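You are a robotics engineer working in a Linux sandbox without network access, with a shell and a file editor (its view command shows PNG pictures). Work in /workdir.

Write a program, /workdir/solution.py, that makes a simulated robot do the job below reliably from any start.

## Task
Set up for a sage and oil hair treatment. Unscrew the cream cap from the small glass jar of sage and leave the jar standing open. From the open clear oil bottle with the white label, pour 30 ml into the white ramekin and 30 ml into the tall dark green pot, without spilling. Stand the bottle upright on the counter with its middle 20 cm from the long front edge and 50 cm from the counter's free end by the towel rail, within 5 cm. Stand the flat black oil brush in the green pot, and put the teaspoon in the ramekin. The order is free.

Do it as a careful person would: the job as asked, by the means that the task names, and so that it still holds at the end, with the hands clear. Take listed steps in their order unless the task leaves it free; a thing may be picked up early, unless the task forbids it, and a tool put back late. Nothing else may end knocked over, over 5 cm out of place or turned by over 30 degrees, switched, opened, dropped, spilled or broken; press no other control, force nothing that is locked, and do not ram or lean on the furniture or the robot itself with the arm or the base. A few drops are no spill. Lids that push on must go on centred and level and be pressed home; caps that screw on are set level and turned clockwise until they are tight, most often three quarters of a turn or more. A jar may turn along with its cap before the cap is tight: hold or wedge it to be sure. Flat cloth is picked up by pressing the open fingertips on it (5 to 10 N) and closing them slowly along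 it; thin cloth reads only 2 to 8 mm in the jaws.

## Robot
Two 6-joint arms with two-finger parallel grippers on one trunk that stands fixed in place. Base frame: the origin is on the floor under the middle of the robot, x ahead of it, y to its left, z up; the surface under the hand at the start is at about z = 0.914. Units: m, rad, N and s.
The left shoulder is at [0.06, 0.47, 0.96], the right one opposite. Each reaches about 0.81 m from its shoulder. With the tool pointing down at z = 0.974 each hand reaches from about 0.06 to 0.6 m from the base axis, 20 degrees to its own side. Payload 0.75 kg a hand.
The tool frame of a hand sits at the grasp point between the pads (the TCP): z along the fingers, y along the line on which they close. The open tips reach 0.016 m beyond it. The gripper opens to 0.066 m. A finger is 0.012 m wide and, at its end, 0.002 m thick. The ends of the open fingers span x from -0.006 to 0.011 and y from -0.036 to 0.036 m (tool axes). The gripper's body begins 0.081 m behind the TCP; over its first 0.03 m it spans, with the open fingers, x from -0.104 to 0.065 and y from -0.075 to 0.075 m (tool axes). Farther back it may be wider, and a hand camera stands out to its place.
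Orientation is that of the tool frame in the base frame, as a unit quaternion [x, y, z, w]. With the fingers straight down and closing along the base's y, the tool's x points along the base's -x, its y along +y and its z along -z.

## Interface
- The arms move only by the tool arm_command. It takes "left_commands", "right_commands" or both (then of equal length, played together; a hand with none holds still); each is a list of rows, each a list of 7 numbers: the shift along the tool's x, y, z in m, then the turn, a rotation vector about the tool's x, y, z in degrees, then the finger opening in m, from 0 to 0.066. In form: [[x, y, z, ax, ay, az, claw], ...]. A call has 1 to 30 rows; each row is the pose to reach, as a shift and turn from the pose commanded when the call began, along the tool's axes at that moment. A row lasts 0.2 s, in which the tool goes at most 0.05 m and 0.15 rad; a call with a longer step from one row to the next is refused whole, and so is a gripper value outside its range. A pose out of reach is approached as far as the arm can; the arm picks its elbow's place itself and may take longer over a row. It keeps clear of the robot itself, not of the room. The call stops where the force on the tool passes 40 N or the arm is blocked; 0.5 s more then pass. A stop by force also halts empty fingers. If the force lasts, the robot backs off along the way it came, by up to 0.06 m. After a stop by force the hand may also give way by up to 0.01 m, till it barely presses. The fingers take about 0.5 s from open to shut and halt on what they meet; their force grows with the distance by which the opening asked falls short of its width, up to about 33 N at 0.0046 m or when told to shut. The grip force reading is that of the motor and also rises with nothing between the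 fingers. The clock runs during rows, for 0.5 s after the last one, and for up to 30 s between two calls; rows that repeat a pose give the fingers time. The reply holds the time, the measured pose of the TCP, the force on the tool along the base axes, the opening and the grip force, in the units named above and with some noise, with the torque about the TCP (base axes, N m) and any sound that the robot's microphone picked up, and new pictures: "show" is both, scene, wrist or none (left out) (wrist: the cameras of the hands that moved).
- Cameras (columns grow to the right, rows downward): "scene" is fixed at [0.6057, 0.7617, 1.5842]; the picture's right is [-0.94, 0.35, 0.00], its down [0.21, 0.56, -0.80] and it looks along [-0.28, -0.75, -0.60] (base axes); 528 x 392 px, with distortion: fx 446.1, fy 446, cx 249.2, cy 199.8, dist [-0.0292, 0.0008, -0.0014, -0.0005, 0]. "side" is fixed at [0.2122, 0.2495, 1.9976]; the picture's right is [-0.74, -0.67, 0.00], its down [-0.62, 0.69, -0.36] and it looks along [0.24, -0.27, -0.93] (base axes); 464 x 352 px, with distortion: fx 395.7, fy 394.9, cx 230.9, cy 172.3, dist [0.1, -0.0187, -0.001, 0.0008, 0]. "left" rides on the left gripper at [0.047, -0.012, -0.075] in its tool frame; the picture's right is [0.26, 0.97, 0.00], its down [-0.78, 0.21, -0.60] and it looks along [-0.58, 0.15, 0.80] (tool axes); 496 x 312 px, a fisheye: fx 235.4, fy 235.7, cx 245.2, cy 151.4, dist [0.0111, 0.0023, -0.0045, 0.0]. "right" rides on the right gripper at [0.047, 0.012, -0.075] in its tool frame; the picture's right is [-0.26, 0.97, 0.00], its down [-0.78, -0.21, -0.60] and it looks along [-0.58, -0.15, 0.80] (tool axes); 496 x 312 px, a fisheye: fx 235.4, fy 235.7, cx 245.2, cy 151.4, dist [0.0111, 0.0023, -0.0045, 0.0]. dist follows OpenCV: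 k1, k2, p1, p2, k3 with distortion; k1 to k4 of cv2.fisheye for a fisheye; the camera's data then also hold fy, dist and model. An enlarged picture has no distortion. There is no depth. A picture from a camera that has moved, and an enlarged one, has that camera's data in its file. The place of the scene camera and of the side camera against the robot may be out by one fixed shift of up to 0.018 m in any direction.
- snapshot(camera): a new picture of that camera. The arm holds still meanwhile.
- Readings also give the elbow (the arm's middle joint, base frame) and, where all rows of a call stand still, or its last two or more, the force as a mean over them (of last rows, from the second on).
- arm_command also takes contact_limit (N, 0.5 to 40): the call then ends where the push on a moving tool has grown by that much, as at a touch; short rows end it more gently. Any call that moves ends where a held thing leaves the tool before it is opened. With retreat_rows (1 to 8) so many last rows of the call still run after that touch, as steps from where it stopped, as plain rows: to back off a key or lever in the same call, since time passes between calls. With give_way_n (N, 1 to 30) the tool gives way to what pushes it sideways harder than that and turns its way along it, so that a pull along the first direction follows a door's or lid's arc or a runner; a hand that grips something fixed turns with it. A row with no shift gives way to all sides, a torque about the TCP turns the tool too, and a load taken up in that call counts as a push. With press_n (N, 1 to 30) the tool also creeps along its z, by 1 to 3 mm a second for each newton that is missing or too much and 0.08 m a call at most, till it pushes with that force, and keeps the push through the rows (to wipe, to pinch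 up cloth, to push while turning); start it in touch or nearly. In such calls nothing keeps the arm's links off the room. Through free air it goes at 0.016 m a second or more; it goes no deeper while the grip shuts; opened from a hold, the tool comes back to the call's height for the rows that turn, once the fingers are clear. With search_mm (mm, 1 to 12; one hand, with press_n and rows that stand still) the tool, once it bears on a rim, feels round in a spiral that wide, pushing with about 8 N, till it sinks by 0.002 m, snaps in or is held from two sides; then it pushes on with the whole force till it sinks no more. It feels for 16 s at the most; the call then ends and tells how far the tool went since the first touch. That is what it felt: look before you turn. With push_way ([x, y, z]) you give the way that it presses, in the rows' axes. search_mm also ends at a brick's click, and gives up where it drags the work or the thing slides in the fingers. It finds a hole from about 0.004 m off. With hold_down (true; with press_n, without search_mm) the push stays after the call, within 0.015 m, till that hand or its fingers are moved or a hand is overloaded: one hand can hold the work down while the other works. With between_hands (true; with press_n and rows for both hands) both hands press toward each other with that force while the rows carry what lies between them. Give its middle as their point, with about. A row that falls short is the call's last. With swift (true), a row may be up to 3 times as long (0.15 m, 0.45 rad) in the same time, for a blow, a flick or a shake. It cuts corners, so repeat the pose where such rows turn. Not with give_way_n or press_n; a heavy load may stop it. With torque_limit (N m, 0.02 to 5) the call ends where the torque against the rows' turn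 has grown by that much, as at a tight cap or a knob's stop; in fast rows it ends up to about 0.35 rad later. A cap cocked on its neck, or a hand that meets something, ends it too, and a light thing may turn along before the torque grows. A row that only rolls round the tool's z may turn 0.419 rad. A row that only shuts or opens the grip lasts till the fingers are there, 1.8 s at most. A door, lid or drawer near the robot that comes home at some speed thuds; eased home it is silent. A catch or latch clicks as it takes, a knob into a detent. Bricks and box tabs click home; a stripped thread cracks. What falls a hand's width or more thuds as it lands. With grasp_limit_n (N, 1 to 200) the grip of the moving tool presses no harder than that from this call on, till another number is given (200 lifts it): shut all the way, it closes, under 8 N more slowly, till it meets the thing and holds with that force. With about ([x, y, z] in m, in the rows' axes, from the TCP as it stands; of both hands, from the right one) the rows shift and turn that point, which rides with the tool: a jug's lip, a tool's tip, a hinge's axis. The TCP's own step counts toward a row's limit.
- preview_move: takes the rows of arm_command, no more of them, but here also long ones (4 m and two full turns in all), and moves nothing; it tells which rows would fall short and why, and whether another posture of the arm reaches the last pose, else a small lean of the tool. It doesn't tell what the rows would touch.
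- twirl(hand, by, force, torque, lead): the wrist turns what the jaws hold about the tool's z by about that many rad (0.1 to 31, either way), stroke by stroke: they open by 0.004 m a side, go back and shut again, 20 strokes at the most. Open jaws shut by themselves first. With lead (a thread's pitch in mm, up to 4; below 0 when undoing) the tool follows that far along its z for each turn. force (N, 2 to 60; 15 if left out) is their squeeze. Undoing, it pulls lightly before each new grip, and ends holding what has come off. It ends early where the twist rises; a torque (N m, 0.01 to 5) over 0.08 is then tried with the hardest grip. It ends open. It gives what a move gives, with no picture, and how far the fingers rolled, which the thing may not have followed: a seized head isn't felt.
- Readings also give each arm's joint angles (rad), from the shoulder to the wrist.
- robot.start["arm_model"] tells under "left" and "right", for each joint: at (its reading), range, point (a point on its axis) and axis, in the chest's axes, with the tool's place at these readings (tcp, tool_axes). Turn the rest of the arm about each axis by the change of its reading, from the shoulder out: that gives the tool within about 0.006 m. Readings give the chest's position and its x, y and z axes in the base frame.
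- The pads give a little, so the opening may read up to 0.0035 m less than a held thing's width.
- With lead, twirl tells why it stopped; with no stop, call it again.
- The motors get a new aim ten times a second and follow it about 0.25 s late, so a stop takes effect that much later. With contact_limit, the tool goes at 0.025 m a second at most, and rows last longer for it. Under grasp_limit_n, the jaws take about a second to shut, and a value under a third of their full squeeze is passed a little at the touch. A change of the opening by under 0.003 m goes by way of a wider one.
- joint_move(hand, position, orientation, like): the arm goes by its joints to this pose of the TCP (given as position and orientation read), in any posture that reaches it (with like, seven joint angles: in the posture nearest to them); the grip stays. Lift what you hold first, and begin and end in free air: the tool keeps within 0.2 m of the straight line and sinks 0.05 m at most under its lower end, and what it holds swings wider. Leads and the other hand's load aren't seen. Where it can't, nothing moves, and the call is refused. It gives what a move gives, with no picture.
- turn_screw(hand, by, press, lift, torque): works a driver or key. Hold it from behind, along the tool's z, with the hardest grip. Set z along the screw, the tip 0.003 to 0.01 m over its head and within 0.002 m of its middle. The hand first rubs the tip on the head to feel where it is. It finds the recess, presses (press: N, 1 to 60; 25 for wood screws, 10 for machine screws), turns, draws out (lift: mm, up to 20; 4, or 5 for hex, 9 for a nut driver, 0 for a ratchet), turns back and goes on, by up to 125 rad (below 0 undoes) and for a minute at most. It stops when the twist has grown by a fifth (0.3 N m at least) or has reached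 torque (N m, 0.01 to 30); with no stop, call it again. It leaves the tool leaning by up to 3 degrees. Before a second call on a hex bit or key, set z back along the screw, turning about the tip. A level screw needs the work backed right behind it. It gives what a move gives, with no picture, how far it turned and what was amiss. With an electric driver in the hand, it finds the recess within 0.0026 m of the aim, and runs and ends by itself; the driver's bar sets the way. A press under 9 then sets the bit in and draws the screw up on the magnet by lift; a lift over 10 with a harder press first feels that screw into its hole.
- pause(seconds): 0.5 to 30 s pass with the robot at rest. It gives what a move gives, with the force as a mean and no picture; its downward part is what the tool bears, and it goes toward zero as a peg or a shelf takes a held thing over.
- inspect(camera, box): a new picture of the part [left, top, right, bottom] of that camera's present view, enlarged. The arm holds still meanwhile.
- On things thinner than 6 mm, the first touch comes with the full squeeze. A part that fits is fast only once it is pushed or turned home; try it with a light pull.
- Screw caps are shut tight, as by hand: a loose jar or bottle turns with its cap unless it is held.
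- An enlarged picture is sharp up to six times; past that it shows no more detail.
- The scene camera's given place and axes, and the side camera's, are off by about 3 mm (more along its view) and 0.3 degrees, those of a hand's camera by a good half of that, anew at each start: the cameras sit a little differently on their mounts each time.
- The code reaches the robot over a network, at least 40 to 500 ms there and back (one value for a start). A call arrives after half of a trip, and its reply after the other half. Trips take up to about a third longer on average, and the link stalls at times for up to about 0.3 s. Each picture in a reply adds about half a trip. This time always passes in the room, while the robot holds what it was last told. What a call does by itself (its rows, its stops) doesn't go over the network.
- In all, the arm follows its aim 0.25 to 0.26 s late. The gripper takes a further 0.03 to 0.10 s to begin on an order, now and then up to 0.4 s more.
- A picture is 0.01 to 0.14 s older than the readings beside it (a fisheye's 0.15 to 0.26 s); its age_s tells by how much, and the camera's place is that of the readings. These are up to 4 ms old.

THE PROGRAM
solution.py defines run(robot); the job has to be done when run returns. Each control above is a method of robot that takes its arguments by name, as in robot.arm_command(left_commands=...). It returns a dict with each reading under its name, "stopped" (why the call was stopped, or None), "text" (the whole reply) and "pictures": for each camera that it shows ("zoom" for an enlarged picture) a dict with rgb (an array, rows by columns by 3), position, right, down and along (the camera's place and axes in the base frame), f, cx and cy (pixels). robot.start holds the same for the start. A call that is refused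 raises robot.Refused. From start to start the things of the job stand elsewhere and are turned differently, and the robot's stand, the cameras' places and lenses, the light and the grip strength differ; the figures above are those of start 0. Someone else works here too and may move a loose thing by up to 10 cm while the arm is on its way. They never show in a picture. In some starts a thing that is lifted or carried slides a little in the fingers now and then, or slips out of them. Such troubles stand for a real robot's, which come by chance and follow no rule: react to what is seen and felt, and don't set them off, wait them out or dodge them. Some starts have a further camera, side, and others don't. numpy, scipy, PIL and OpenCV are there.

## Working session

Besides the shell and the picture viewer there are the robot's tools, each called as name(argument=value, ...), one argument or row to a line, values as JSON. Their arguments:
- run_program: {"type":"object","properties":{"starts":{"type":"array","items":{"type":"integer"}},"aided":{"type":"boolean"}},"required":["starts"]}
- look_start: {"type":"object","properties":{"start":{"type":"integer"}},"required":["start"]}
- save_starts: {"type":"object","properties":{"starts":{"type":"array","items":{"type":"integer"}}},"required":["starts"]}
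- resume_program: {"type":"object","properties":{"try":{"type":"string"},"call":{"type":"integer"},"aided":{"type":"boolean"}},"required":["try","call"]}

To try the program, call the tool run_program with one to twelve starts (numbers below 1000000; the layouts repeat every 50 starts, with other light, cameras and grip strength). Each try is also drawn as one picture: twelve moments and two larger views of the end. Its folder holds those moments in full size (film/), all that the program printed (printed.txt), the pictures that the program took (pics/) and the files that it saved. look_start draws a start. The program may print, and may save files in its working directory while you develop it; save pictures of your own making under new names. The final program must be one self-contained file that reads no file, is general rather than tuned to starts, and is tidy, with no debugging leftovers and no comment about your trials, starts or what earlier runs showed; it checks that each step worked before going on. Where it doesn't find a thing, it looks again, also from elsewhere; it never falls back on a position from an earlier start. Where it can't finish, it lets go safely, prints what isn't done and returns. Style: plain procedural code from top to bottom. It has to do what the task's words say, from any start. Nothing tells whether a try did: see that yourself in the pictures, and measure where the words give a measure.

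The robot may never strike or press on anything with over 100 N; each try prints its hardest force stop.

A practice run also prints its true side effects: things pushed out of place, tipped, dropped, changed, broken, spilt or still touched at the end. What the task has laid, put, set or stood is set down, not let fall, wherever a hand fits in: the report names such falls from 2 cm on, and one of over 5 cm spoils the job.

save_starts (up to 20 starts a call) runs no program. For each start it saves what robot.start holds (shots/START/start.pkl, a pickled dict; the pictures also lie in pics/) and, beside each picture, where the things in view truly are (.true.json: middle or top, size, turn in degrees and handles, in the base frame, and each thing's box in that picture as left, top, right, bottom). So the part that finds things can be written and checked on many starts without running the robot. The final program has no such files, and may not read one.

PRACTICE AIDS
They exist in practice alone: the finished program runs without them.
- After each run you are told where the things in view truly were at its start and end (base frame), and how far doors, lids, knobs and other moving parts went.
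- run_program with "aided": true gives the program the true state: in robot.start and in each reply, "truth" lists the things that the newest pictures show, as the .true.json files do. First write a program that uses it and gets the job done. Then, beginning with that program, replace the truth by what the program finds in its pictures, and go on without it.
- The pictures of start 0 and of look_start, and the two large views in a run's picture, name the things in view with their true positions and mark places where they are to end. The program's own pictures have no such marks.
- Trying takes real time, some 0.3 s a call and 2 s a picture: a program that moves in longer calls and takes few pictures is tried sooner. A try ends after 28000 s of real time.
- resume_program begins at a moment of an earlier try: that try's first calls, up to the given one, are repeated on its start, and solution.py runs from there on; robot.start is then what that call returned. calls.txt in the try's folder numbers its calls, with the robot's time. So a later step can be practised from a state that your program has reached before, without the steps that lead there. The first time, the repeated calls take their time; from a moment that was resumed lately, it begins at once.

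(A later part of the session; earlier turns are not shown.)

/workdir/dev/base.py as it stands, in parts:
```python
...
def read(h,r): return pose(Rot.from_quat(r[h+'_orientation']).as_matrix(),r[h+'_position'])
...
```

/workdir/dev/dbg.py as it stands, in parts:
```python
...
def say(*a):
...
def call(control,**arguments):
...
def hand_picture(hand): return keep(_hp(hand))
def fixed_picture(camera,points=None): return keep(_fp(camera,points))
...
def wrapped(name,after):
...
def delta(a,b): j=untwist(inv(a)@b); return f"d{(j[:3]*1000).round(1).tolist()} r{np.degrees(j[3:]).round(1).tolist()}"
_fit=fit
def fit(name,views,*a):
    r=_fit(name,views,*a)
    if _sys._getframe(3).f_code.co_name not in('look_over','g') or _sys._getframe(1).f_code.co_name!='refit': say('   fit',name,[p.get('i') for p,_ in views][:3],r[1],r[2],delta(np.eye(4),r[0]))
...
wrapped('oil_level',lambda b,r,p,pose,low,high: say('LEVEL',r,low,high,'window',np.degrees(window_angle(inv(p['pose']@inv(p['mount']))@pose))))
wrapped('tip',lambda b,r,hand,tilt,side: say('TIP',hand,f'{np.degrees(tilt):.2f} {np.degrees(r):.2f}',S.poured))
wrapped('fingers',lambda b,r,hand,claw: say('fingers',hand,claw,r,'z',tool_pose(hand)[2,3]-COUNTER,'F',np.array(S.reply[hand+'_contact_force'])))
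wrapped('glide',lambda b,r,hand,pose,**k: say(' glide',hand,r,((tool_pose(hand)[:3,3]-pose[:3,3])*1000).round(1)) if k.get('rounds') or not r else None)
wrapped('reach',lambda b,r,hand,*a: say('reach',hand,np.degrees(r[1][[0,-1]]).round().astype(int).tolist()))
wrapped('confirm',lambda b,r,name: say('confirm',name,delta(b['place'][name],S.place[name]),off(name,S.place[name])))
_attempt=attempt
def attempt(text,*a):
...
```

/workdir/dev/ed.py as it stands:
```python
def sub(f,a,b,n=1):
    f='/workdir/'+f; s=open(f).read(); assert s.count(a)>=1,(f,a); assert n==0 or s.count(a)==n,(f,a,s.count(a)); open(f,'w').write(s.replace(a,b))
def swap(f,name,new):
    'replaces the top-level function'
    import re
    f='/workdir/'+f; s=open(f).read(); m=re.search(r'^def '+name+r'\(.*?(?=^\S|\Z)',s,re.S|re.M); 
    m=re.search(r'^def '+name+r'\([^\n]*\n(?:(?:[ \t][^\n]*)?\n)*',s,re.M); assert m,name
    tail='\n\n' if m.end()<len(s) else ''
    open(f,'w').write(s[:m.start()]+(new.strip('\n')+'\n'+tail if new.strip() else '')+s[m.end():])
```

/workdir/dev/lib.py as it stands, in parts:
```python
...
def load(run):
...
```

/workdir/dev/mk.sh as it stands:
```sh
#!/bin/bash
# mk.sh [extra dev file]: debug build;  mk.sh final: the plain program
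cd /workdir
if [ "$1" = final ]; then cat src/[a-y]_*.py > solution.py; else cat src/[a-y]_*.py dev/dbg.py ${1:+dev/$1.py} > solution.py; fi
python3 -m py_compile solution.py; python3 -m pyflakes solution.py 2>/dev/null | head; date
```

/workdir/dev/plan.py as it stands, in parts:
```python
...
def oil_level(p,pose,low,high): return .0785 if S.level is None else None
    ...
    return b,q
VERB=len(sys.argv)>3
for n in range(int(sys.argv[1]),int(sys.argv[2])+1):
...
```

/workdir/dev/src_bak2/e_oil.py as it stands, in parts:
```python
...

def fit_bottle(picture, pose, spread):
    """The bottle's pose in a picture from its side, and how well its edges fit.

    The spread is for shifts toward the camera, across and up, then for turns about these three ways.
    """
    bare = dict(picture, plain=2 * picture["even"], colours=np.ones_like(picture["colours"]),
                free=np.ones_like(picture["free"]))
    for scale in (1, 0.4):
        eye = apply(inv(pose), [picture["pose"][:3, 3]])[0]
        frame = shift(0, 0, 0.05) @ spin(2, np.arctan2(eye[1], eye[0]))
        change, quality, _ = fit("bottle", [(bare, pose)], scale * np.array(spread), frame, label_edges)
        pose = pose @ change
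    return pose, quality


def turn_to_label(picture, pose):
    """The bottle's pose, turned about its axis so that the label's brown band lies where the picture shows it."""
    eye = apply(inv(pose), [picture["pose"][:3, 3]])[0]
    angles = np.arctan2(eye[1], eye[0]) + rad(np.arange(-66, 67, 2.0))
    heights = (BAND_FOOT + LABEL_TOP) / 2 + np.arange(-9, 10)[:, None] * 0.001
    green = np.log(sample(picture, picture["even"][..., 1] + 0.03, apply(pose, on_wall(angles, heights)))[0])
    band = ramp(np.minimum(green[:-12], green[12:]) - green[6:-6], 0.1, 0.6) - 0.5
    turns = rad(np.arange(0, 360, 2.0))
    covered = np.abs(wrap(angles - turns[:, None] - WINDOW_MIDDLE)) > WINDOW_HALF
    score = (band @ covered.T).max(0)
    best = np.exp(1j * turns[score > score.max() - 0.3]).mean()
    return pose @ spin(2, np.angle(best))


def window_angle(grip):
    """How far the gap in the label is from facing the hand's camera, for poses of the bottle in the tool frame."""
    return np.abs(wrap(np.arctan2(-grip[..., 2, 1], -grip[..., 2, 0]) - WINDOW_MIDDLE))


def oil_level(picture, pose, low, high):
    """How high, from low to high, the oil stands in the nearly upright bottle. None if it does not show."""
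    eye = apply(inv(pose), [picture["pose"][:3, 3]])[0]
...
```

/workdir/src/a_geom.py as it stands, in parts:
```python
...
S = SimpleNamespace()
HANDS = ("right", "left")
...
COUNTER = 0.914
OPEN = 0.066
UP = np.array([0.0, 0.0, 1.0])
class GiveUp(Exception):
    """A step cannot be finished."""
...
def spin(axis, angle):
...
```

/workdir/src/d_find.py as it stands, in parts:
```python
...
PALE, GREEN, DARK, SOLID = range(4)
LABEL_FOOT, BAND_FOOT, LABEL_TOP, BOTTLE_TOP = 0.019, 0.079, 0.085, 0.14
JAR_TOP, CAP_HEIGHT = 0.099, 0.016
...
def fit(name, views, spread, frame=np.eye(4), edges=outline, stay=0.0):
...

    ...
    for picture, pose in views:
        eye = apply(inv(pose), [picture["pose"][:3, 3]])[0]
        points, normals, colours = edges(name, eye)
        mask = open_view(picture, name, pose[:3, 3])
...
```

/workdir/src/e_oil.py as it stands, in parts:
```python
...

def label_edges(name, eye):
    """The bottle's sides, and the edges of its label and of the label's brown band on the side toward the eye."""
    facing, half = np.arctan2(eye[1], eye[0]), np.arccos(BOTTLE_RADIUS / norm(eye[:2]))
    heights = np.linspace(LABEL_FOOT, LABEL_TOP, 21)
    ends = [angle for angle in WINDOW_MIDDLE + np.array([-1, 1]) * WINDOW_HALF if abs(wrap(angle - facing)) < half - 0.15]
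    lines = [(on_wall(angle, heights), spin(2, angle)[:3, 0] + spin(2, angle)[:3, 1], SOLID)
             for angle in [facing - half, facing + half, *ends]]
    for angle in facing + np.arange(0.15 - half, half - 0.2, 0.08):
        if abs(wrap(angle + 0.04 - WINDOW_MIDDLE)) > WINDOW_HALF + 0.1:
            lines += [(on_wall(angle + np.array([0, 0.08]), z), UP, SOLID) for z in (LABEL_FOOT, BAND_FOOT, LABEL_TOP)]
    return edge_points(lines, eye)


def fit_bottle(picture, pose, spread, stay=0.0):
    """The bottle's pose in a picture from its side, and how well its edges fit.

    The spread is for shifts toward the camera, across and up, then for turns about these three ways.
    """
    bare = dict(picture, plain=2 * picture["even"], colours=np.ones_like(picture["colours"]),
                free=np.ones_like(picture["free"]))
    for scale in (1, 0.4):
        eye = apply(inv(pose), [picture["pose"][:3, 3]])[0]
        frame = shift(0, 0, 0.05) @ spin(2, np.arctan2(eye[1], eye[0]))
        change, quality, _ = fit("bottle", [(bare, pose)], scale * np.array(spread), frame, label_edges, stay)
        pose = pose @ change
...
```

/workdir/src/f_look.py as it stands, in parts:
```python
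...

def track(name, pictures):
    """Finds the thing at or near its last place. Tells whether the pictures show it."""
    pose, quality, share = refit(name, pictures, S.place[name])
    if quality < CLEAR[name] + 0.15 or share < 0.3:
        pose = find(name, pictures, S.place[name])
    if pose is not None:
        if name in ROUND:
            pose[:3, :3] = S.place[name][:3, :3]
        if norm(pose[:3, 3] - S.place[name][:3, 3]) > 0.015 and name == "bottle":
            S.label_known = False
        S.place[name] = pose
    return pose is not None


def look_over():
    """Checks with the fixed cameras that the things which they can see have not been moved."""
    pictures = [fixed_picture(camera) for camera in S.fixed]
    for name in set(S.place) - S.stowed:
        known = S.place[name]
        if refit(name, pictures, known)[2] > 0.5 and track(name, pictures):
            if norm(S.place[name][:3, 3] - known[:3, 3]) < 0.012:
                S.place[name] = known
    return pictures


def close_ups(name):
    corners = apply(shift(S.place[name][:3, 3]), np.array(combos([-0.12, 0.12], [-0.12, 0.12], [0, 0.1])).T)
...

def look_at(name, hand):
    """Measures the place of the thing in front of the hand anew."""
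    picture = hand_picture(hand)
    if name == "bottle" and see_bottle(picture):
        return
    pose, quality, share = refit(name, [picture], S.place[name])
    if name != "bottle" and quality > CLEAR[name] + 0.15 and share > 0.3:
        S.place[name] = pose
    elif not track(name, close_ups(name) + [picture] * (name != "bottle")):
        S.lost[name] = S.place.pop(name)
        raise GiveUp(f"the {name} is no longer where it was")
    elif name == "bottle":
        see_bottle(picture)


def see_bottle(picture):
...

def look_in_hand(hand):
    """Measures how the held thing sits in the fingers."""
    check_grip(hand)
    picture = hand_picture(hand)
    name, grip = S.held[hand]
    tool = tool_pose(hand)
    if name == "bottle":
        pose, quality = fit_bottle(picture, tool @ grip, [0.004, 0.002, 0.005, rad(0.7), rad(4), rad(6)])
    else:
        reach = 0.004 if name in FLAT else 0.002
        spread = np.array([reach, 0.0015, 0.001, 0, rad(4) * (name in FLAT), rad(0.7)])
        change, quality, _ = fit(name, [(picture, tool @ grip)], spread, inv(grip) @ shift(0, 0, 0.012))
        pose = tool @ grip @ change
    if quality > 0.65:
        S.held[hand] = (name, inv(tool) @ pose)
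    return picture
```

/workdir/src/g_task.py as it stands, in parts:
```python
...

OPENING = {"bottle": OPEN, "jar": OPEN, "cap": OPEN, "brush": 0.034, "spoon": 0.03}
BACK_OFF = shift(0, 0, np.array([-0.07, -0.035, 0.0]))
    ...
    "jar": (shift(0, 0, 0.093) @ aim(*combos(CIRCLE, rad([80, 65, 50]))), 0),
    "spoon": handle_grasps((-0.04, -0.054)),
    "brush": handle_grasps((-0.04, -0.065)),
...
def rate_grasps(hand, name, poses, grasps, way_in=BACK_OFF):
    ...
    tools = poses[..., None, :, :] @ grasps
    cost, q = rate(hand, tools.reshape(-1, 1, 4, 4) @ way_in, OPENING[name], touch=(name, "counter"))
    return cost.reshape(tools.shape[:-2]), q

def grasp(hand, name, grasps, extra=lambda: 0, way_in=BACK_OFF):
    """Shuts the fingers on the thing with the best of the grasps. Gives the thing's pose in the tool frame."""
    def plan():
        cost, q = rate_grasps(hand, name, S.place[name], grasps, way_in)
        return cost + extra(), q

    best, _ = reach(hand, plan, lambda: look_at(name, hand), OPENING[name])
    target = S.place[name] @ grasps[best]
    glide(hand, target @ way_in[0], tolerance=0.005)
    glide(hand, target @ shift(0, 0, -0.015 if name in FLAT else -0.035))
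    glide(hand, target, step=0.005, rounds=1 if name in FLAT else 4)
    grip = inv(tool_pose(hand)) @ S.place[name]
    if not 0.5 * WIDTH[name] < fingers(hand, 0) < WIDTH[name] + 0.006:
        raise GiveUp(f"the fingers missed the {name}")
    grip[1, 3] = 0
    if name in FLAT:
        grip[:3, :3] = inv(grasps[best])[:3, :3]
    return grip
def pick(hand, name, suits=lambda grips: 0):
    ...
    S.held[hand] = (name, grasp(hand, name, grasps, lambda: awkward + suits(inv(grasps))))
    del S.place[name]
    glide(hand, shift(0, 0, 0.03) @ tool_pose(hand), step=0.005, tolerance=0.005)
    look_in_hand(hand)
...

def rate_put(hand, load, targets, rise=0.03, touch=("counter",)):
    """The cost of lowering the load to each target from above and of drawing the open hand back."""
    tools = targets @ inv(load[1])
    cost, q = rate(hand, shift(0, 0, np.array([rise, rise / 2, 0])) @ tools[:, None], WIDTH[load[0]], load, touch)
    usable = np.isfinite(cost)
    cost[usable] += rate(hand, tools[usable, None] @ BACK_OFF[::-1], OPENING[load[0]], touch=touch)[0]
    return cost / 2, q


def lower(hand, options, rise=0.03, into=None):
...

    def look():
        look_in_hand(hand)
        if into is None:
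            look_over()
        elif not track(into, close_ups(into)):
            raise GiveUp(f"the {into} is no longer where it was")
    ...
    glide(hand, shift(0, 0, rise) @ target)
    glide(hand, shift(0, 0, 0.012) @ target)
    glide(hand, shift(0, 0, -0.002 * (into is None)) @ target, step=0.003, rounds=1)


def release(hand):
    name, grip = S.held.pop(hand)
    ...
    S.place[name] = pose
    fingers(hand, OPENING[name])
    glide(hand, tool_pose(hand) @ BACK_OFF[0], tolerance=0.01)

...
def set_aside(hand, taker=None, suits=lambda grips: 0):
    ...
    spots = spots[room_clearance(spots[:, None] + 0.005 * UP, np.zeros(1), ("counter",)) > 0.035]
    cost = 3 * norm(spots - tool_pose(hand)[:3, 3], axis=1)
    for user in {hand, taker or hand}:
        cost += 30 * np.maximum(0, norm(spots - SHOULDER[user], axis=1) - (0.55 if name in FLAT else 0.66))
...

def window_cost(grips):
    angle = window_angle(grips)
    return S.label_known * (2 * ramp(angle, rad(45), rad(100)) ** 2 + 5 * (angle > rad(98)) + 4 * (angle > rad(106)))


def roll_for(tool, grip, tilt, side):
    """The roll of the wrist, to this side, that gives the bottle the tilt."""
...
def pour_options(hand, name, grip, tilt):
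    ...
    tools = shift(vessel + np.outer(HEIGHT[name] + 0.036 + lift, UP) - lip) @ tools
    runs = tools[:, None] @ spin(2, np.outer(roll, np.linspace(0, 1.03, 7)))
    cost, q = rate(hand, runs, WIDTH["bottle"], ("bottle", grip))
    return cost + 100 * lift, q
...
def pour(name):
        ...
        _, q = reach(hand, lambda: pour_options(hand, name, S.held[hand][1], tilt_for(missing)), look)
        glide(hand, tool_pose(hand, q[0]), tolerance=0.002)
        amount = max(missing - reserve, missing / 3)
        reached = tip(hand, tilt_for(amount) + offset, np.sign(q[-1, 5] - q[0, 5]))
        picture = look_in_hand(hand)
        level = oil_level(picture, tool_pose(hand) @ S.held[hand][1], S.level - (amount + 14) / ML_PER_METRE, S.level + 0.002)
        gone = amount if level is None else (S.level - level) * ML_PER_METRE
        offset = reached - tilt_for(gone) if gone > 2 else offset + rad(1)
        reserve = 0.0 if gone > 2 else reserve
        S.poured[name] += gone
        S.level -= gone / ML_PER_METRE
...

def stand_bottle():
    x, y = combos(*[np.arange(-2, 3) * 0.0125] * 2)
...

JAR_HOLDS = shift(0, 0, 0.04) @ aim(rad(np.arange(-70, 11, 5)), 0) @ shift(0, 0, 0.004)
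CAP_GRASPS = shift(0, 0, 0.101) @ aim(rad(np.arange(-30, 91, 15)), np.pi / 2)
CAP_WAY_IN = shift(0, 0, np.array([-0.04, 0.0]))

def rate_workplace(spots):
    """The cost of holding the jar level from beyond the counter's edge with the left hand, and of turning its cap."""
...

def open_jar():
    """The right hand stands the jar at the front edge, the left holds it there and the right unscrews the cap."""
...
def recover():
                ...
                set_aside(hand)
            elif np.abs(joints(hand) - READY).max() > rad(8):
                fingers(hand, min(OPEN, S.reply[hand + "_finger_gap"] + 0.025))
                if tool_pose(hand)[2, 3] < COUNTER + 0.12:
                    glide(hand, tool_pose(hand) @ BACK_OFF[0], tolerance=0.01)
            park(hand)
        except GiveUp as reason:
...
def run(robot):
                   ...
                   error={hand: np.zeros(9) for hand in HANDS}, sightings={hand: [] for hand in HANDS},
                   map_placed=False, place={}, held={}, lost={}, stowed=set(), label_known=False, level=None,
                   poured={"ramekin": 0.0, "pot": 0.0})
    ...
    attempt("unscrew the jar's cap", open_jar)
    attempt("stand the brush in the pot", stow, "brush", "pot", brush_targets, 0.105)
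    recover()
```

```bash
cd /workdir && python3 - <<'E'
exec(open('/workdir/dev/ed.py').read())
sub('src/d_find.py','0.019, 0.079, 0.085, 0.14','0.019, 0.0798, 0.0847, 0.14')
swap('src/e_oil.py','label_edges','''
def label_edges(name, eye):
    """The edges of the label and its brown band (SOLID) and the bottle's less distinct sides (PALE), from the eye."""
    def covered(angle):
        return abs(wrap(angle - WINDOW_MIDDLE)) > WINDOW_HALF + 0.05

    facing, half = np.arctan2(eye[1], eye[0]), np.arccos(BOTTLE_RADIUS / norm(eye[:2]))
    heights = np.linspace(LABEL_FOOT, LABEL_TOP, 31)
    lines = [(on_wall(angle, heights), spin(2, angle)[:3, 1], SOLID)
             for angle in WINDOW_MIDDLE + np.array([-1, 1]) * WINDOW_HALF if abs(wrap(angle - facing)) < half - 0.1]
    for angle in (facing - half, facing + half):
        lines += [(on_wall(angle, part), spin(2, angle)[:3, 0], SOLID if clear and covered(angle) else PALE)
                  for part, clear in ((heights[:5], True), (heights[4:-7], False), (heights[-8:], True))]
    for angle in facing + np.arange(0.1 - half, half - 0.15, 0.05):
        if covered(angle + 0.025):
            lines += [(on_wall(angle + np.array([0, 0.05]), z), UP, SOLID) for z in (LABEL_FOOT, BAND_FOOT, LABEL_TOP)]
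    return edge_points(lines, eye)


def toward_camera(picture, pose):
    """The eye in the bottle's frame, and a frame in the bottle's middle whose x points to it."""
    eye = apply(inv(pose), [picture["pose"][:3, 3]])[0]
    return eye, shift(0, 0, 0.05) @ spin(2, np.arctan2(eye[1], eye[0]))
''')
swap('src/e_oil.py','fit_bottle','''
def fit_bottle(picture, pose, spread):
    """The bottle's pose in a picture from its side, and how well its edges fit.

    The spread is for shifts toward the camera, across and up, then for turns about these three ways.
    """
    bare = dict(picture, plain=2 * picture["even"], colours=np.ones_like(picture["colours"]),
                free=np.ones_like(picture["free"]))
    for scale in (1, 0.4):
        frame = toward_camera(picture, pose)[1]
        change, quality, _ = fit("bottle", [(bare, pose)], scale * np.array(spread), frame, label_edges)
        pose = pose @ change
    return pose, quality


def fit_label(picture, pose, expected):
    """Sets the label's edges exactly on the picture's. Gives the pose, the share that fits and how far they were off."""
    spread = np.array([0.003, 0.001, 0.006, rad(0.3), rad(1.5), rad(4)])
    frame, image, first_miss = toward_camera(picture, pose)[1], np.log(picture["even"] + 0.05), None
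    for reach in (0.002, 0.0014, 0.001, 0.0008, 0.0008):
        points, normals, kinds = label_edges("bottle", toward_camera(picture, pose)[0])
        points, normals = points[kinds == SOLID], normals[kinds == SOLID]
        offsets = np.linspace(-1, 1, 33) * (reach + 0.0003)
        across, seen = sample(picture, image, apply(pose, points[:, None] + offsets[:, None] * normals[:, None]))
        slope = norm(np.gradient(across, offsets, axis=1), axis=-1) * np.exp(-(offsets / reach) ** 2) + 1e-3
        found, trust = slope ** 4 @ offsets / (slope ** 4).sum(1), np.tanh(slope.max(1) / 200) * seen.all(1)
        normals = normals @ frame[:3, :3]
        jacobian = np.c_[normals, np.cross(apply(inv(frame), points), normals)]
        drift, step = untwist(inv(expected @ frame) @ pose @ frame), np.zeros(6)
        for _ in range(4):
            weighted = jacobian.T * trust / (1 + (5 * (found - jacobian @ step) / reach) ** 2) / 0.0005 ** 2
            step = np.linalg.solve(weighted @ jacobian + np.diag(spread ** -2), weighted @ found - drift / spread ** 2)
        pose = pose @ frame @ twist(step) @ inv(frame)
        first_miss = first_miss or np.percentile(np.abs(jacobian @ step), 80)
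    return pose, (trust * (np.abs(found - jacobian @ step) < 0.0003)).mean(), first_miss
''')
sub('src/e_oil.py','''    eye = apply(inv(pose), [picture["pose"][:3, 3]])[0]
    angles''','''    eye = toward_camera(picture, pose)[0]
    angles''',2)
swap('src/d_find.py','find','''
def find(name, pictures, near=None, least=0.0):
    """The thing's pose on the counter, or None if the pictures do not show it clearly and better than `least`."""
    best, found = 0, None
    for pose, score in candidates(name, pictures, near):
        pose, quality, share = refit(name, pictures, pose)
        if quality > max(CLEAR[name], least) and share > 0.3 and quality + score / 2 > best:
            best, found = quality + score / 2, pose
    return found
''')
swap('src/f_look.py','track','''
def track(name, pictures):
    """Finds the thing at or near its last place. Tells whether it is found or merely hidden."""
    known = S.place[name]
    pose, quality, share = refit(name, pictures, known)
    hidden = share < 0.15
    if hidden or quality < CLEAR[name] + 0.15:
        elsewhere = find(name, pictures, known, 0.1 + (CLEAR[name] if hidden else quality))
        if elsewhere is None and (hidden or quality < CLEAR[name]):
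            return hidden or quality > CLEAR[name] - 0.1
        pose = pose if elsewhere is None else elsewhere
    if name in ROUND:
        pose[:3, :3] = known[:3, :3]
    S.label_known &= name != "bottle" or norm(pose[:3, 3] - known[:3, 3]) < 0.015
    S.place[name] = pose
    return True


def check_place(name, pictures=()):
    """Measures the thing's place anew, in close-ups and in these pictures."""
    if not track(name, close_ups(name) + list(pictures)):
        S.lost[name] = S.place.pop(name)
        raise GiveUp(f"the {name} is no longer where it was")
''')
swap('src/f_look.py','look_over','''
def look_over():
    """Checks with the fixed cameras that the things which they can see have not been moved."""
    pictures = [fixed_picture(camera) for camera in S.fixed]
    for name in sorted(set(S.place) - S.stowed):
        known = S.place[name]
        pose, quality, share = refit(name, pictures, known)
        if share > 0.5 and (quality < CLEAR[name] + 0.1 or norm(pose[:3, 3] - known[:3, 3]) > 0.01):
            track(name, close_ups(name))
            if norm(S.place[name][:3, 3] - known[:3, 3]) < 0.012:
                S.place[name] = known
''')
swap('src/f_look.py','look_at','''
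def look_at(name, hand):
    """Measures the place of the thing in front of the hand anew."""
    picture = hand_picture(hand)
    if name == "bottle":
        if not see_bottle(picture):
            check_place(name)
            see_bottle(picture)
        return
    pose, quality, share = refit(name, [picture], S.place[name])
    if quality > CLEAR[name] + 0.15 and share > 0.3:
        S.place[name] = pose
    else:
        check_place(name, [picture])
''')
swap('src/f_look.py','look_in_hand','''
def look_in_hand(hand):
    """Measures how the held thing sits in the fingers."""
    check_grip(hand)
    picture = hand_picture(hand)
    name, grip = S.held[hand]
    tool = tool_pose(hand)
    expected = tool @ grip
    if name == "bottle":
        pose, quality, miss = fit_label(picture, expected, expected)
        if quality > 0.8 and miss < 0.0003:
            return picture
        rough = fit_bottle(picture, expected, [0.003, 0.001, 0.007, rad(0.3), rad(2.5), rad(4)])[0]
        pose, quality = max((pose, quality + 0.02), fit_label(picture, rough, expected)[:2], key=lambda pair: pair[1])
    else:
        spread = np.array([0.004, 0.0015, 0.001, 0, rad(4), rad(0.7)] if name in FLAT else [0.002, 0.001, 0.003, 0, 0, 0])
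        change, quality, _ = fit(name, [(picture, expected)], spread, inv(grip) @ shift(0, 0, 0.012), stay=0.1)
        pose = expected @ change
    if quality > 0.65:
        S.held[hand] = (name, inv(tool) @ pose)
    return picture
''')
g='src/g_task.py'
sub(g,'"jar": OPEN, "cap"','"jar": OPEN, "open jar": OPEN, "cap"')
sub(g,'''    "spoon": handle_grasps''','''    "open jar": (shift(0, 0, 0.078) @ aim(*combos(CIRCLE, rad([80, 65, 50]))), 0),
    "spoon": handle_grasps''')
swap(g,'grasp','''
def grasp(hand, name, grasps, extra=lambda: 0, way_in=BACK_OFF):
    """Shuts the fingers on the thing with the best of the grasps. Gives the thing's pose in the tool frame."""
    def plan():
        cost, q = rate_grasps(hand, name, S.place[name], grasps, way_in)
        return cost + extra(), q

    best, _ = reach(hand, plan, lambda: look_at(name, hand), OPENING[name])
    target = S.place[name] @ grasps[best]
    glide(hand, target @ way_in[0], tolerance=0.005)
    glide(hand, target @ shift(0, 0, -0.015 if name in FLAT else -0.035))
    glide(hand, target, step=0.005, rounds=1 if name in FLAT else 4)
    short = (inv(tool_pose(hand)) @ target)[:3, 3] * [1, 0, 1]
    if not 0.5 * WIDTH[name] < fingers(hand, 0) < WIDTH[name] + 0.006:
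        raise GiveUp(f"the fingers missed the {name}")
    return shift(short) @ inv(grasps[best])
''')
sub(g,'''    del S.place[name]
    glide(hand, shift(0, 0, 0.03)''','''    S.origin.setdefault(name, S.place.pop(name))
    glide(hand, shift(0, 0, 0.03)''')
sub(g,'''        look_in_hand(hand)
        if into is None:
            look_over()
        elif not track(into, close_ups(into)):
            raise GiveUp(f"the {into} is no longer where it was")
''','''        picture = look_in_hand(hand)
        if into is None:
            look_over()
        else:
            check_place(into, [picture])
''')
sub(g,'''    glide(hand, shift(0, 0, 0.012) @ target)
''','''    glide(hand, shift(0, 0, 0.012) @ target, rounds=3)
''')
sub(g,'''    cost = 3 * norm(spots - tool_pose(hand)[:3, 3], axis=1)
''','''    if "jar" in S.origin:
        spots = spots[norm(spots - S.origin["jar"][:3, 3], axis=1) > 0.08]
    cost = 3 * norm(spots - tool_pose(hand)[:3, 3], axis=1)
''')
swap(g,'window_cost','''
def window_cost(grips):
    """The hand's camera should see both the label's marks and, through the gap in the label, the oil."""
    angle = np.degrees(window_angle(grips))
    return S.label_known * np.interp(angle, [15, 32, 45, 55, 75, 92, 100, 106], [6, 3, 0.6, 0, 0, 1.5, 6, 11])
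''')
sub(g,'''    runs = tools[:, None] @ spin(2, np.outer(roll, np.linspace(0, 1.03, 7)))
''','''    runs = tools[:, None] @ shift(0, 0, -0.06 * np.eye(8)[0]) @ spin(2, np.outer(roll, np.r_[0, np.linspace(0, 1.03, 7)]))
''')
swap(g,'stand_bottle','''
def near_goal(goal, turns):
    """Poses of a thing at and round its goal, turned by these angles, and their costs."""
    x, y, turn = combos(np.arange(-2, 3) * 0.0125, np.arange(-2, 3) * 0.0125, turns)
    off = np.hypot(x, y)
    return (shift(x, y, 0) @ goal @ spin(2, turn))[off < 0.03], (off[off < 0.03] / 0.012) ** 2


def stand_bottle():
    targets, cost = near_goal(shift(bottle_goal()), CIRCLE)
    for _ in range(3):
        if "bottle" in S.place and norm(S.place["bottle"][:3, 3] - bottle_goal()) < 0.037:
            return
        hand = next(iter(S.held), "right")
        if hand == "left" and (rate_put(hand, S.held[hand], targets)[0] + cost).min() > 5:
            hand = "right"
        fetch(hand, "bottle")
        lower(hand, lambda: (targets, cost))
        release(hand)
        park(hand)
        check_place("bottle")
    raise GiveUp("the bottle does not stay at its place")
''')
swap(g,'stow','''
def put_costs(hand, name, targets, rise=0.03, into=None):
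    """The function that gives, for poses of the thing in the tool frame, the cost of putting it on the best target."""
    poses, extra = targets
    touch = ("counter", into, name)
    return lambda grips: np.array([(rate_put(hand, (name, grip), poses, rise, touch)[0] + extra).min() for grip in grips])


def stow(name, vessel, targets, rise):
    """Puts the spoon in the ramekin or the brush in the pot."""
    need(name, vessel)
    suits = {hand: put_costs(hand, name, targets(), rise, vessel) for hand in HANDS}
    hand = min(HANDS, key=lambda hand: min(pick_cost(hand, name, S.place[name], suits[hand]),
                                           5 + suits[hand](inv(GRASPS[name][0])).min()))
    fetch(hand, name, suits[hand])
    lower(hand, targets, rise, vessel)
    release(hand)
    S.stowed.add(name)
    park(hand)
    close_ups(name)
''')
sub(g,'aim(rad(np.arange(-70, 11, 5)), 0)','aim(np.arange(72) * np.pi / 36, 0)')
sub(g,'aim(rad(np.arange(-30, 91, 15)), np.pi / 2)','aim(CIRCLE, np.pi / 2)')
swap(g,'open_jar','''
def unscrew(grip):
    """The right hand turns the cap stroke by stroke and tries to lift it, until it comes and the jar stays."""
    def lift():
        return tool_pose("right")[2, 3] - tool_pose("left")[2, 3]

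    seat, hold = tool_pose("right"), tool_pose("left")
    for _ in range(4):
        fingers("right", OPEN)
        roll_to("right", HIGHEST[5] - rad(7), 40)
        seat = shift(seat[:3, 3]) @ aim(0, np.pi / 2) @ spin(2, np.pi + untwist(inv(aim(np.pi, np.pi / 2)) @ tool_pose("right"))[5])
        glide("right", seat, step=0.004, rounds=3)
        if fingers("right", 0) < WIDTH["cap"] - 0.008:
            raise GiveUp("the fingers missed the cap")
        roll_to("right", LOWEST[5] + rad(7), 30)
        before = lift()
        glide("right", shift(0, 0, 0.025) @ tool_pose("right"), step=0.002, rounds=0)
        if lift() - before > 0.016 and S.reply["right_finger_gap"] > WIDTH["cap"] - 0.008:
            glide("right", shift(0, 0, 0.02) @ tool_pose("right"), step=0.004, rounds=0)
            glide("left", hold, step=0.003, tolerance=0.003, rounds=1)
            return
    raise GiveUp("the cap does not come off")


def open_jar():
    """The right hand stands the jar at the front edge, the left holds it there and the right unscrews the cap."""
    def options():
        x, y = combos(S.edge + np.array([0.036, 0.046]), np.arange(-0.26, 0.12, 0.02))
        spots = np.stack([x, y, np.full(len(x), COUNTER)], -1)
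        return standing_on(spots), np.repeat(rate_workplace(shift(spots)) - 60 * (x - x[0]), len(CIRCLE))

    if S.opened:
        return
    need("jar")
    if not S.loosened and rate_workplace(S.place["jar"]) > 8:
        pick("right", "jar")
        lower("right", options)
        release("right")
    jar = grasp("left", "jar", JAR_HOLDS)
    grip = grasp("right", "jar", CAP_GRASPS, way_in=CAP_WAY_IN)
    S.loosened = True
    unscrew(grip)
    S.opened = True
    S.held["right"] = ("cap", grip @ shift(0, 0, JAR_TOP - CAP_HEIGHT))
    S.place["open jar"] = S.place.pop("jar")
    look_in_hand("right")
    hand_picture("left")
    fingers("left", OPEN)
    glide("left", tool_pose("left") @ BACK_OFF[0], tolerance=0.01)
    park("left")
    set_aside("right")


def return_jar():
    """Stands the open jar where it stood, turned as it was."""
    if "jar" not in S.origin:
        return
    if not S.opened:
        raise GiveUp("its cap may be loose")
    targets = near_goal(S.origin["jar"], rad([0, -10, 10]))
    for _ in range(3):
        need("open jar")
        if norm(S.place["open jar"][:3, 3] - S.origin["jar"][:3, 3]) < 0.035:
            return
        pick("right", "open jar", put_costs("right", "open jar", targets))
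        lower("right", lambda: targets)
        release("right")
        park("right")
        check_place("open jar")
    raise GiveUp("the jar does not stay at its place")
''')
swap(g,'rate_workplace','''
def rate_workplace(poses):
    """The cost of holding the jar level from beyond the counter's edge with the left hand, and of turning its cap."""
    return (rate_grasps("left", "jar", poses, JAR_HOLDS)[0].min(-1)
            + rate_grasps("right", "jar", poses, CAP_GRASPS, CAP_WAY_IN)[0].min(-1))
''')
swap(g,'confirm','')
sub(g,'lost={}, stowed=set(),','lost={}, origin={}, stowed=set(), loosened=False, opened=False,')
sub(g,'''    attempt("stand the brush''','''    attempt("put the jar back", return_jar)
    attempt("stand the brush''')
E
grep -n "confirm" src/* dev/dbg.py dev/plan.py
```

```text
dev/dbg.py:62:wrapped('confirm',lambda b,r,name: say('confirm',name,delta(b['place'][name],S.place[name]),off(name,S.place[name])))
```

```bash
cd /workdir && python3 - <<'E'
exec(open('/workdir/dev/ed.py').read())
g='src/g_task.py'
swap(g,'unscrew','''
def unscrew():
    """The right hand turns the cap stroke by stroke and tries to lift it, until it comes and the jar stays."""
    def lift():
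        return tool_pose("right")[2, 3] - tool_pose("left")[2, 3]

    seat, hold = (S.place["jar"] @ CAP_GRASPS[0])[:3, 3], tool_pose("left")
    for _ in range(4):
        fingers("right", OPEN)
        roll_to("right", HIGHEST[5] - rad(7), 40)
        back = -tool_pose("right")[:2, 0]
        glide("right", shift(seat) @ aim(np.arctan2(back[1], back[0]), np.pi / 2), step=0.004, rounds=3)
        if fingers("right", 0) < WIDTH["cap"] - 0.008:
            raise GiveUp("the fingers missed the cap")
        roll_to("right", LOWEST[5] + rad(7), 30)
        before = lift()
        glide("right", shift(0, 0, 0.025) @ tool_pose("right"), step=0.002, rounds=0)
        if lift() - before > 0.016 and S.reply["right_finger_gap"] > WIDTH["cap"] - 0.008:
            glide("left", hold, step=0.003, tolerance=0.003, rounds=1)
            return
    raise GiveUp("the cap does not come off")
''')
sub(g,'''    jar = grasp("left", "jar", JAR_HOLDS)
    grip = grasp("right", "jar", CAP_GRASPS, way_in=CAP_WAY_IN)
    S.loosened = True
    unscrew(grip)
    S.opened = True
    S.held["right"] = ("cap", grip @ shift(0, 0, JAR_TOP - CAP_HEIGHT))
    S.place["open jar"] = S.place.pop("jar")
''','''    grasp("left", "jar", JAR_HOLDS)
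    grasp("right", "jar", CAP_GRASPS, way_in=CAP_WAY_IN)
    S.loosened = True
    unscrew()
    S.opened = True
    S.held["right"] = ("cap", inv(CAP_GRASPS[0]) @ shift(0, 0, JAR_TOP - CAP_HEIGHT))
    S.place["open jar"] = S.place.pop("jar")
    glide("right", shift(0, 0, 0.015) @ tool_pose("right"), step=0.004, rounds=0)
''')
sub(g,'''    set_aside("right")

''','''    set_aside("right")
    park("right")
    check_place("cap")
    check_place("open jar")

''')
swap(g,'tip','''
def tip(hand, tilt, side, seconds):
    """Rolls the bottle to the tilt, lets the oil run and rolls it back. Gives the tilt that it had."""
    upright = joints(hand)[5]
    for short, speed in ((rad(9), 35), (0, 9)):
        tool = tool_pose(hand) @ spin(2, upright - joints(hand)[5])
        roll_to(hand, upright + roll_for(tool, S.held[hand][1], tilt - short, side), speed)
    call("pause", seconds=seconds)
    reached = bottle_tilt(hand)
    roll_to(hand, upright, 40)
    return reached
''')
d='dev/dbg.py'
sub(d,"wrapped('confirm',lambda b,r,name: say('confirm',name,delta(b['place'][name],S.place[name]),off(name,S.place[name])))","wrapped('check_place',lambda b,r,name,*a: say('check_place',name,delta(b['place'][name],S.place[name]),off(name,S.place[name])))\nwrapped('roll_to',lambda b,r,hand,a,*k: say(' roll',hand,np.degrees([a,joints(hand)[5]]).round(1),[(tool_pose(h)[:3,3]*1e3).round().astype(int).tolist() for h in HANDS],S.reply[hand+'_finger_gap']) if _sys._getframe(2).f_code.co_name=='unscrew' else None)")
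sub(d,"lambda b,r,hand,tilt,side: say('TIP',hand,f'{np.degrees(tilt):.2f} {np.degrees(r):.2f}',S.poured)","lambda b,r,hand,tilt,side,sec: say('TIP',hand,f'{np.degrees(tilt):.2f} {np.degrees(r):.2f}',sec,S.poured)")
sub(d,"def fit(name,views,*a):\n    r=_fit(name,views,*a)","def fit(name,views,*a,**k):\n    r=_fit(name,views,*a,**k)")
sub(d,"if k.get('rounds') or not r else None","if k.get('rounds') in (0,1,4) else None")
sub(d,"_attempt=attempt","wrapped('fit_label',lambda b,r,p,pose,e: say('   fit label',r[1],r[2]*1e3,delta(pose,r[0])))\n_attempt=attempt")
E
cat > dev/exp_pour.py <<'E'

def pour(name):
    if name!='ramekin': return
    need(name); hand=pouring_hand(name); fetch(hand,'bottle',window_cost)
    def look(): check_place(name,[look_in_hand(hand)])
    _,q=reach(hand,lambda: pour_options(hand,name,S.held[hand][1],rad(88)),look)
    glide(hand,tool_pose(hand,q[1]),tolerance=0.002)
    side=np.sign(q[-1,5]-q[1,5]); rng=np.random.default_rng(int(S.edge*1e5))
    def level(): p=look_in_hand(hand); return oil_level(p,tool_pose(hand)@S.held[hand][1],.02,.09)
    level(); t=81.5
    for k in range(12):
        tip(hand,rad(t),side,float(rng.choice([1,1,3,3,8]))); l=level()
        t+=rng.choice([0,0,.7,.7,1.5,2.5])
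        if t>91: break
E
sed -i 's/^def oil_level(p,pose,low,high).*/&\ndef check_place(n,p=()): pass/' dev/plan.py
python3 - <<'E'
exec(open('/workdir/dev/ed.py').read())
g='src/g_task.py'
sub(g,'''    def look():
        look_in_hand(hand)
        if not track(name, close_ups(name)):
            raise GiveUp(f"the {name} is no longer where it was")
''','''    def look():
        check_place(name, [look_in_hand(hand)])
''')
sub(g,'glide(hand, tool_pose(hand, q[0]), tolerance=0.002)','glide(hand, tool_pose(hand, q[1]), tolerance=0.002)')
sub(g,'np.sign(q[-1, 5] - q[0, 5]))','np.sign(q[-1, 5] - q[0, 5]), 3)')
E
bash dev/pl.sh
```

```text
36 put the teaspoon in the ramekin: a straight move is out of reach. The right hand cannot be drawn back: a straight move is out of reach.
[[276. 300. 371.]
 [ 14.  17.  24.]]
Lg_bottle   26 0.8 [(9.3, 23), (11.8, 31), (12.1, 16), (16.2, 48)]
Lg_brush    50 0.2 [(3.1, 41), (4.8, 32), (4.9, 26), (5.4, 16)]
Lg_jar      50 1.3 [(1.5, 35), (1.5, 39), (1.5, 48), (1.6, 11)]
Lg_spoon    16 2.2 [(2.7, 42), (2.8, 25), (3.7, 46), (4.8, 31)]
Lpour       68 1.3 [(1.9, 48), (1.9, 48), (2.0, 10), (2.0, 10)]
Lset_aside  10 2.1 [(2.1, 28), (2.1, 46), (2.2, 48), (2.8, 32)]
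Lstand_bot  16 3.1 [(3.3, 42), (3.9, 16), (4.2, 34), (4.5, 27)]
Lstow       66 0.0 [(2.0, 46), (2.2, 25), (2.4, 27), (2.5, 42)]
Rg_bottle   57 1.1 [(11.8, 26), (12.0, 7), (12.1, 11), (15.9, 33)]
Rg_jar      100 0.0 [(0.1, 35), (0.1, 39), (0.1, 47), (0.1, 48)]
Rg_spoon    35 1.7 [(3.7, 8), (5.9, 29), (7.3, 14), (7.3, 39)]
Ropen_jar   50 1.2 [(2.1, 11), (2.6, 5), (2.6, 31), (2.6, 32)]
Rpour       132 1.7 [(3.1, 29), (3.1, 29), (6.9, 22), (6.9, 22)]
Rreturn_ja  50 0.0 [(0.0, 47), (0.0, 48), (0.0, 49), (0.1, 10)]
Rset_aside  73 0.2 [(3.4, 32), (3.7, 13), (4.1, 34), (12.9, 43)]
Rstand_bot  34 0.8 [(1.2, 11), (1.9, 24), (2.3, 36), (4.3, 33)]
Rstow       35 0.8 [(2.5, 14), (2.5, 29), (2.6, 49), (5.9, 39)]
```

```bash
cd /workdir && export OMP_NUM_THREADS=1 && python3 dev/plan.py 36 36 v | tail -22 | cut -c1-220; grep -E '^(43|22|48|33|11) ' v/plan.txt | cut -c1-330
```

```text
 [ 49.  52.  37. -22.  38. -14.]]
right stow [[ 45.  44.  42.  11.  39. -53.]
 [ 45.  44.  52.  13.  30. -56.]]
right g_jar [[ 36.  -5.  98.  -2.  63.   4.]
 [ 35.   2. 102.  -2.  52.   4.]]
right open_jar [[56.  8. 88. -5. 60. 12.]
 [56.  9. 92. -5. 54. 13.]]
left g_jar [[ -87.   46.   78.   97.   80. -125.]
 [ -80.   50.   71.  101.   73. -123.]]
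right g_jar [[ 54.  27.  53.   0. 100. -21.]
 [ 54.  26.  62.   0.  92. -21.]]
right set_aside [[ 45.  15.  90.   0.  76. -90.]
 [ 45.  16.  93.   0.  71. -90.]]
right g_open jar [[52.  2. 92.  4. 61. -9.]
 [52. 10. 94.  4. 51. -9.]]
right return_jar [[ 34.   1.  99.   1.  54.  -3.]
 [ 34.   3. 104.   2.  49.  -4.]]
left g_brush [[-41.   6.  95.  10.  72. -58.]
 [-39.  11. 102.  11.  60. -59.]]
left stow [[ -25.    9.   80.  -60.   54. -110.]
 [ -25.   12.   96.  -75.   46.  -86.]]
36 303s 25c Rg_bottle:2.6 Rpour:1.7 Rpour:1.7 Rpour:1.4 Rpour:1.4 Rstand_bot:2.3 Rg_spoon:2.1 Rstow:1.9 Rg_spoon:3.4 Rstow:1.2 Rg_jar:0.0 Ropen_jar:1.2 Lg_jar:1.4 Rg_jar:0.0 Rset_aside:0.2 Rg_open ja:0.0 Rreturn_ja:0.0 L
11 309s 15c Rg_bottle:12.1 Rset_aside:1.8 Rg_bottle:0.8 Rpour:1.5 Rpour:1.5 Rpour:1.5 Rpour:1.5 Rstand_bot:1.2 Rg_spoon:2.9 Rstow:2.3 Rg_jar:0.0 Ropen_jar:2.1 Lg_jar:1.6 Rg_jar:0.1 Rset_aside:0.2 Rg_open ja:0.0 Rreturn_ja:0.0 Lg_brush:1.4 Lstow:0.7 
22 310s 23c Rg_bottle:11.8 Rset_aside:1.7 Rg_bottle:0.8 Rpour:6.9 Rpour:6.9 Rpour:1.4 Rpour:1.4 Rstand_bot:1.0 Rg_spoon:1.9 Rstow:0.7 Rg_jar:0.0 Ropen_jar:1.1 Lg_jar:1.3 Rg_jar:0.0 Rset_aside:0.2 Rg_open ja:0.1 Rreturn_ja:0.0 Lg_brush:0.2 Lstow:0.0 
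33 302s 16c Rg_bottle:15.9 Rset_aside:1.8 Rg_bottle:0.8 Rpour:1.7 Rpour:1.7 Rpour:1.3 Rpour:1.3 Rstand_bot:4.3 Rg_spoon:1.5 Rstow:1.0 Rg_jar:0.0 Ropen_jar:1.4 Lg_jar:1.5 Rg_jar:0.1 Rset_aside:0.2 Rg_open ja:0.0 Rreturn_ja:0.0 Lg_brush:0.4 Lstow:0.0 
43 329s 22c Rg_bottle:1.8* Rpour:1.7 Rpour:1.7 Rset_aside:12.9 Lg_bottle:0.8 Lpour:1.3 Lpour:1.3 Lstand_bot:1.1 Lg_spoon:0.8 Lstow:0.0 Rg_jar:0.0 Ropen_jar:1.2 Lg_jar:1.3 Rg_jar:0.0 Rset_aside:0.2 Rg_open ja:0.0 Rreturn_ja:0.0 Lg_brush:0.2 Lstow:0.1 
48 312s 17c Lg_bottle:16.2 Lset_aside:2.2 Lg_bottle:0.9 Lpour:1.9 Lpour:1.9 Lpour:1.3 Lpour:1.3 Lstand_bot:2.0 Lg_spoon:2.2 Lstow:0.9 Rg_jar:0.0 Ropen_jar:1.4 Lg_jar:1.5 Rg_jar:0.1 Rset_aside:0.2 Rg_open ja:0.0 Rreturn_ja:0.0 Lg_brush:0.1 Lstow:0.0 
```

```bash
cd /workdir && export OMP_NUM_THREADS=1 && sed 's/^VERB=len/_st=straight\ndef straight(hand,q,pose,step=.006):\n    try: return _st(hand,q,pose,step)\n    except GiveUp:\n        print("OUT",sys._getframe(2).f_code.co_name,np.degrees(q).round(),np.degrees(postures(hand,pose)).round()); raise\nVERB=len/' dev/plan.py > /tmp/plan2.py && python3 /tmp/plan2.py 36 36 v | grep -B3 -A2 OUT | cut -c1-200 | head -20
```

```text
 [52. 29. 74. 12. 79. 78.]]
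right stow [[ 49.  48.  35. -19.  43. 163.]
 [ 49.  48.  46. -23.  34. 168.]]
OUT release [ 49.  48.  46. -23.  34. 168.] [[ 50.  32.  67. -29.  30. 176.]
 [ 50.  32.  67. 151. -30.  -4.]]
While trying to put the teaspoon in the ramekin: a straight move is out of reach.
OUT recover [ 49.  48.  46. -23.  34. 168.] [[ 50.  32.  67. -29.  30. 176.]
 [ 50.  32.  67. 151. -30.  -4.]]
The right hand cannot be drawn back: a straight move is out of reach.
```

```bash
cd /workdir && python3 - <<'E'
exec(open('/workdir/dev/ed.py').read())
swap('src/a_geom.py','rate','''
def rate_postures(hand, poses, gap, load=None, touch=()):
    """The cost of each option, which is a run of tool poses, in both wrist postures, and the readings for them."""
    q = postures(hand, poses)
    cost = strain(q).max(-1) + 4 * np.maximum(0, np.abs(np.diff(q, axis=-2)).max((-1, -2)) - 0.6)
    cost += 0.05 * np.abs(q[..., 0, :] - joints(hand)).sum(-1)
    usable = cost < 10
    room = clearance(hand, q[usable], gap, load, touch).min(-1)
    cost[usable] += np.where(room > 0.002, (np.maximum(0, 0.025 - room) / 0.01) ** 2, np.inf)
    cost[~usable] = np.inf
    return cost, q


def cheaper(cost, q):
    return cost.min(0), np.where((cost[0] <= cost[1])[:, None, None], q[0], q[1])


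def rate(*arguments):
    return cheaper(*rate_postures(*arguments))
''')
g='src/g_task.py'
swap(g,'rate_put','''
def rate_put(hand, load, targets, rise=0.03, touch=("counter",)):
    """The cost of lowering the load to each target from above and of drawing the open hand back."""
    tools = (targets @ inv(load[1]))[:, None]
    cost, q = rate_postures(hand, shift(0, 0, np.array([rise, rise / 2, 0])) @ tools, WIDTH[load[0]], load, touch)
    usable = np.isfinite(cost).any(0)
    cost[:, usable] += rate_postures(hand, tools[usable] @ BACK_OFF[::-1], OPENING[load[0]], None, touch)[0]
    return cheaper(cost / 2, q)
''')
sub(g,'OPENING[name], touch=(name, "counter"))','OPENING[name], None, (name, "counter"))')
sub(g,'''    fingers(hand, OPENING[name])
    glide(hand, tool_pose(hand) @ BACK_OFF[0], tolerance=0.01)''','''    let_go(hand, OPENING[name])''')
sub(g,'''    fingers("left", OPEN)
    glide("left", tool_pose("left") @ BACK_OFF[0], tolerance=0.01)
''','''    let_go("left", OPEN)
''')
sub(g,'''            elif np.abs(joints(hand) - READY).max() > rad(8):
                fingers(hand, min(OPEN, S.reply[hand + "_finger_gap"] + 0.025))
                if tool_pose(hand)[2, 3] < COUNTER + 0.12:
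                    glide(hand, tool_pose(hand) @ BACK_OFF[0], tolerance=0.01)
''','''            elif tool_pose(hand)[2, 3] < COUNTER + 0.12:
                let_go(hand, min(OPEN, S.reply[hand + "_finger_gap"] + 0.025))
''')
sub(g,'''def release(hand):''','''def let_go(hand, claw):
    """Opens the fingers and draws them straight back, as far as the arm allows."""
    fingers(hand, claw)
    for distance in (0.07, 0.05, 0.03):
        pose = tool_pose(hand) @ shift(0, 0, -distance)
        if within_limits(nearest(postures(hand, pose), joints(hand)), rad(1)):
            glide(hand, pose, tolerance=0.01)
            return


def release(hand):''')
E
export OMP_NUM_THREADS=1; python3 dev/plan.py 36 36 | cut -c1-400; bash dev/mk.sh exp_pour
```

```text
36 287s 22c Rg_bottle:2.6 Rpour:1.7 Rpour:1.7 Rpour:1.4 Rpour:1.4 Rstand_bot:2.3 Rg_spoon:2.3 Rstow:1.8 Rg_jar:0.0 Ropen_jar:1.1 Lg_jar:1.4 Rg_jar:0.0 Rset_aside:0.2 Rg_open ja:0.0 Rreturn_ja:0.0 Lg_brush:0.3 Lstow:0.0 
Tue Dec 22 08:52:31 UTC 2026
```

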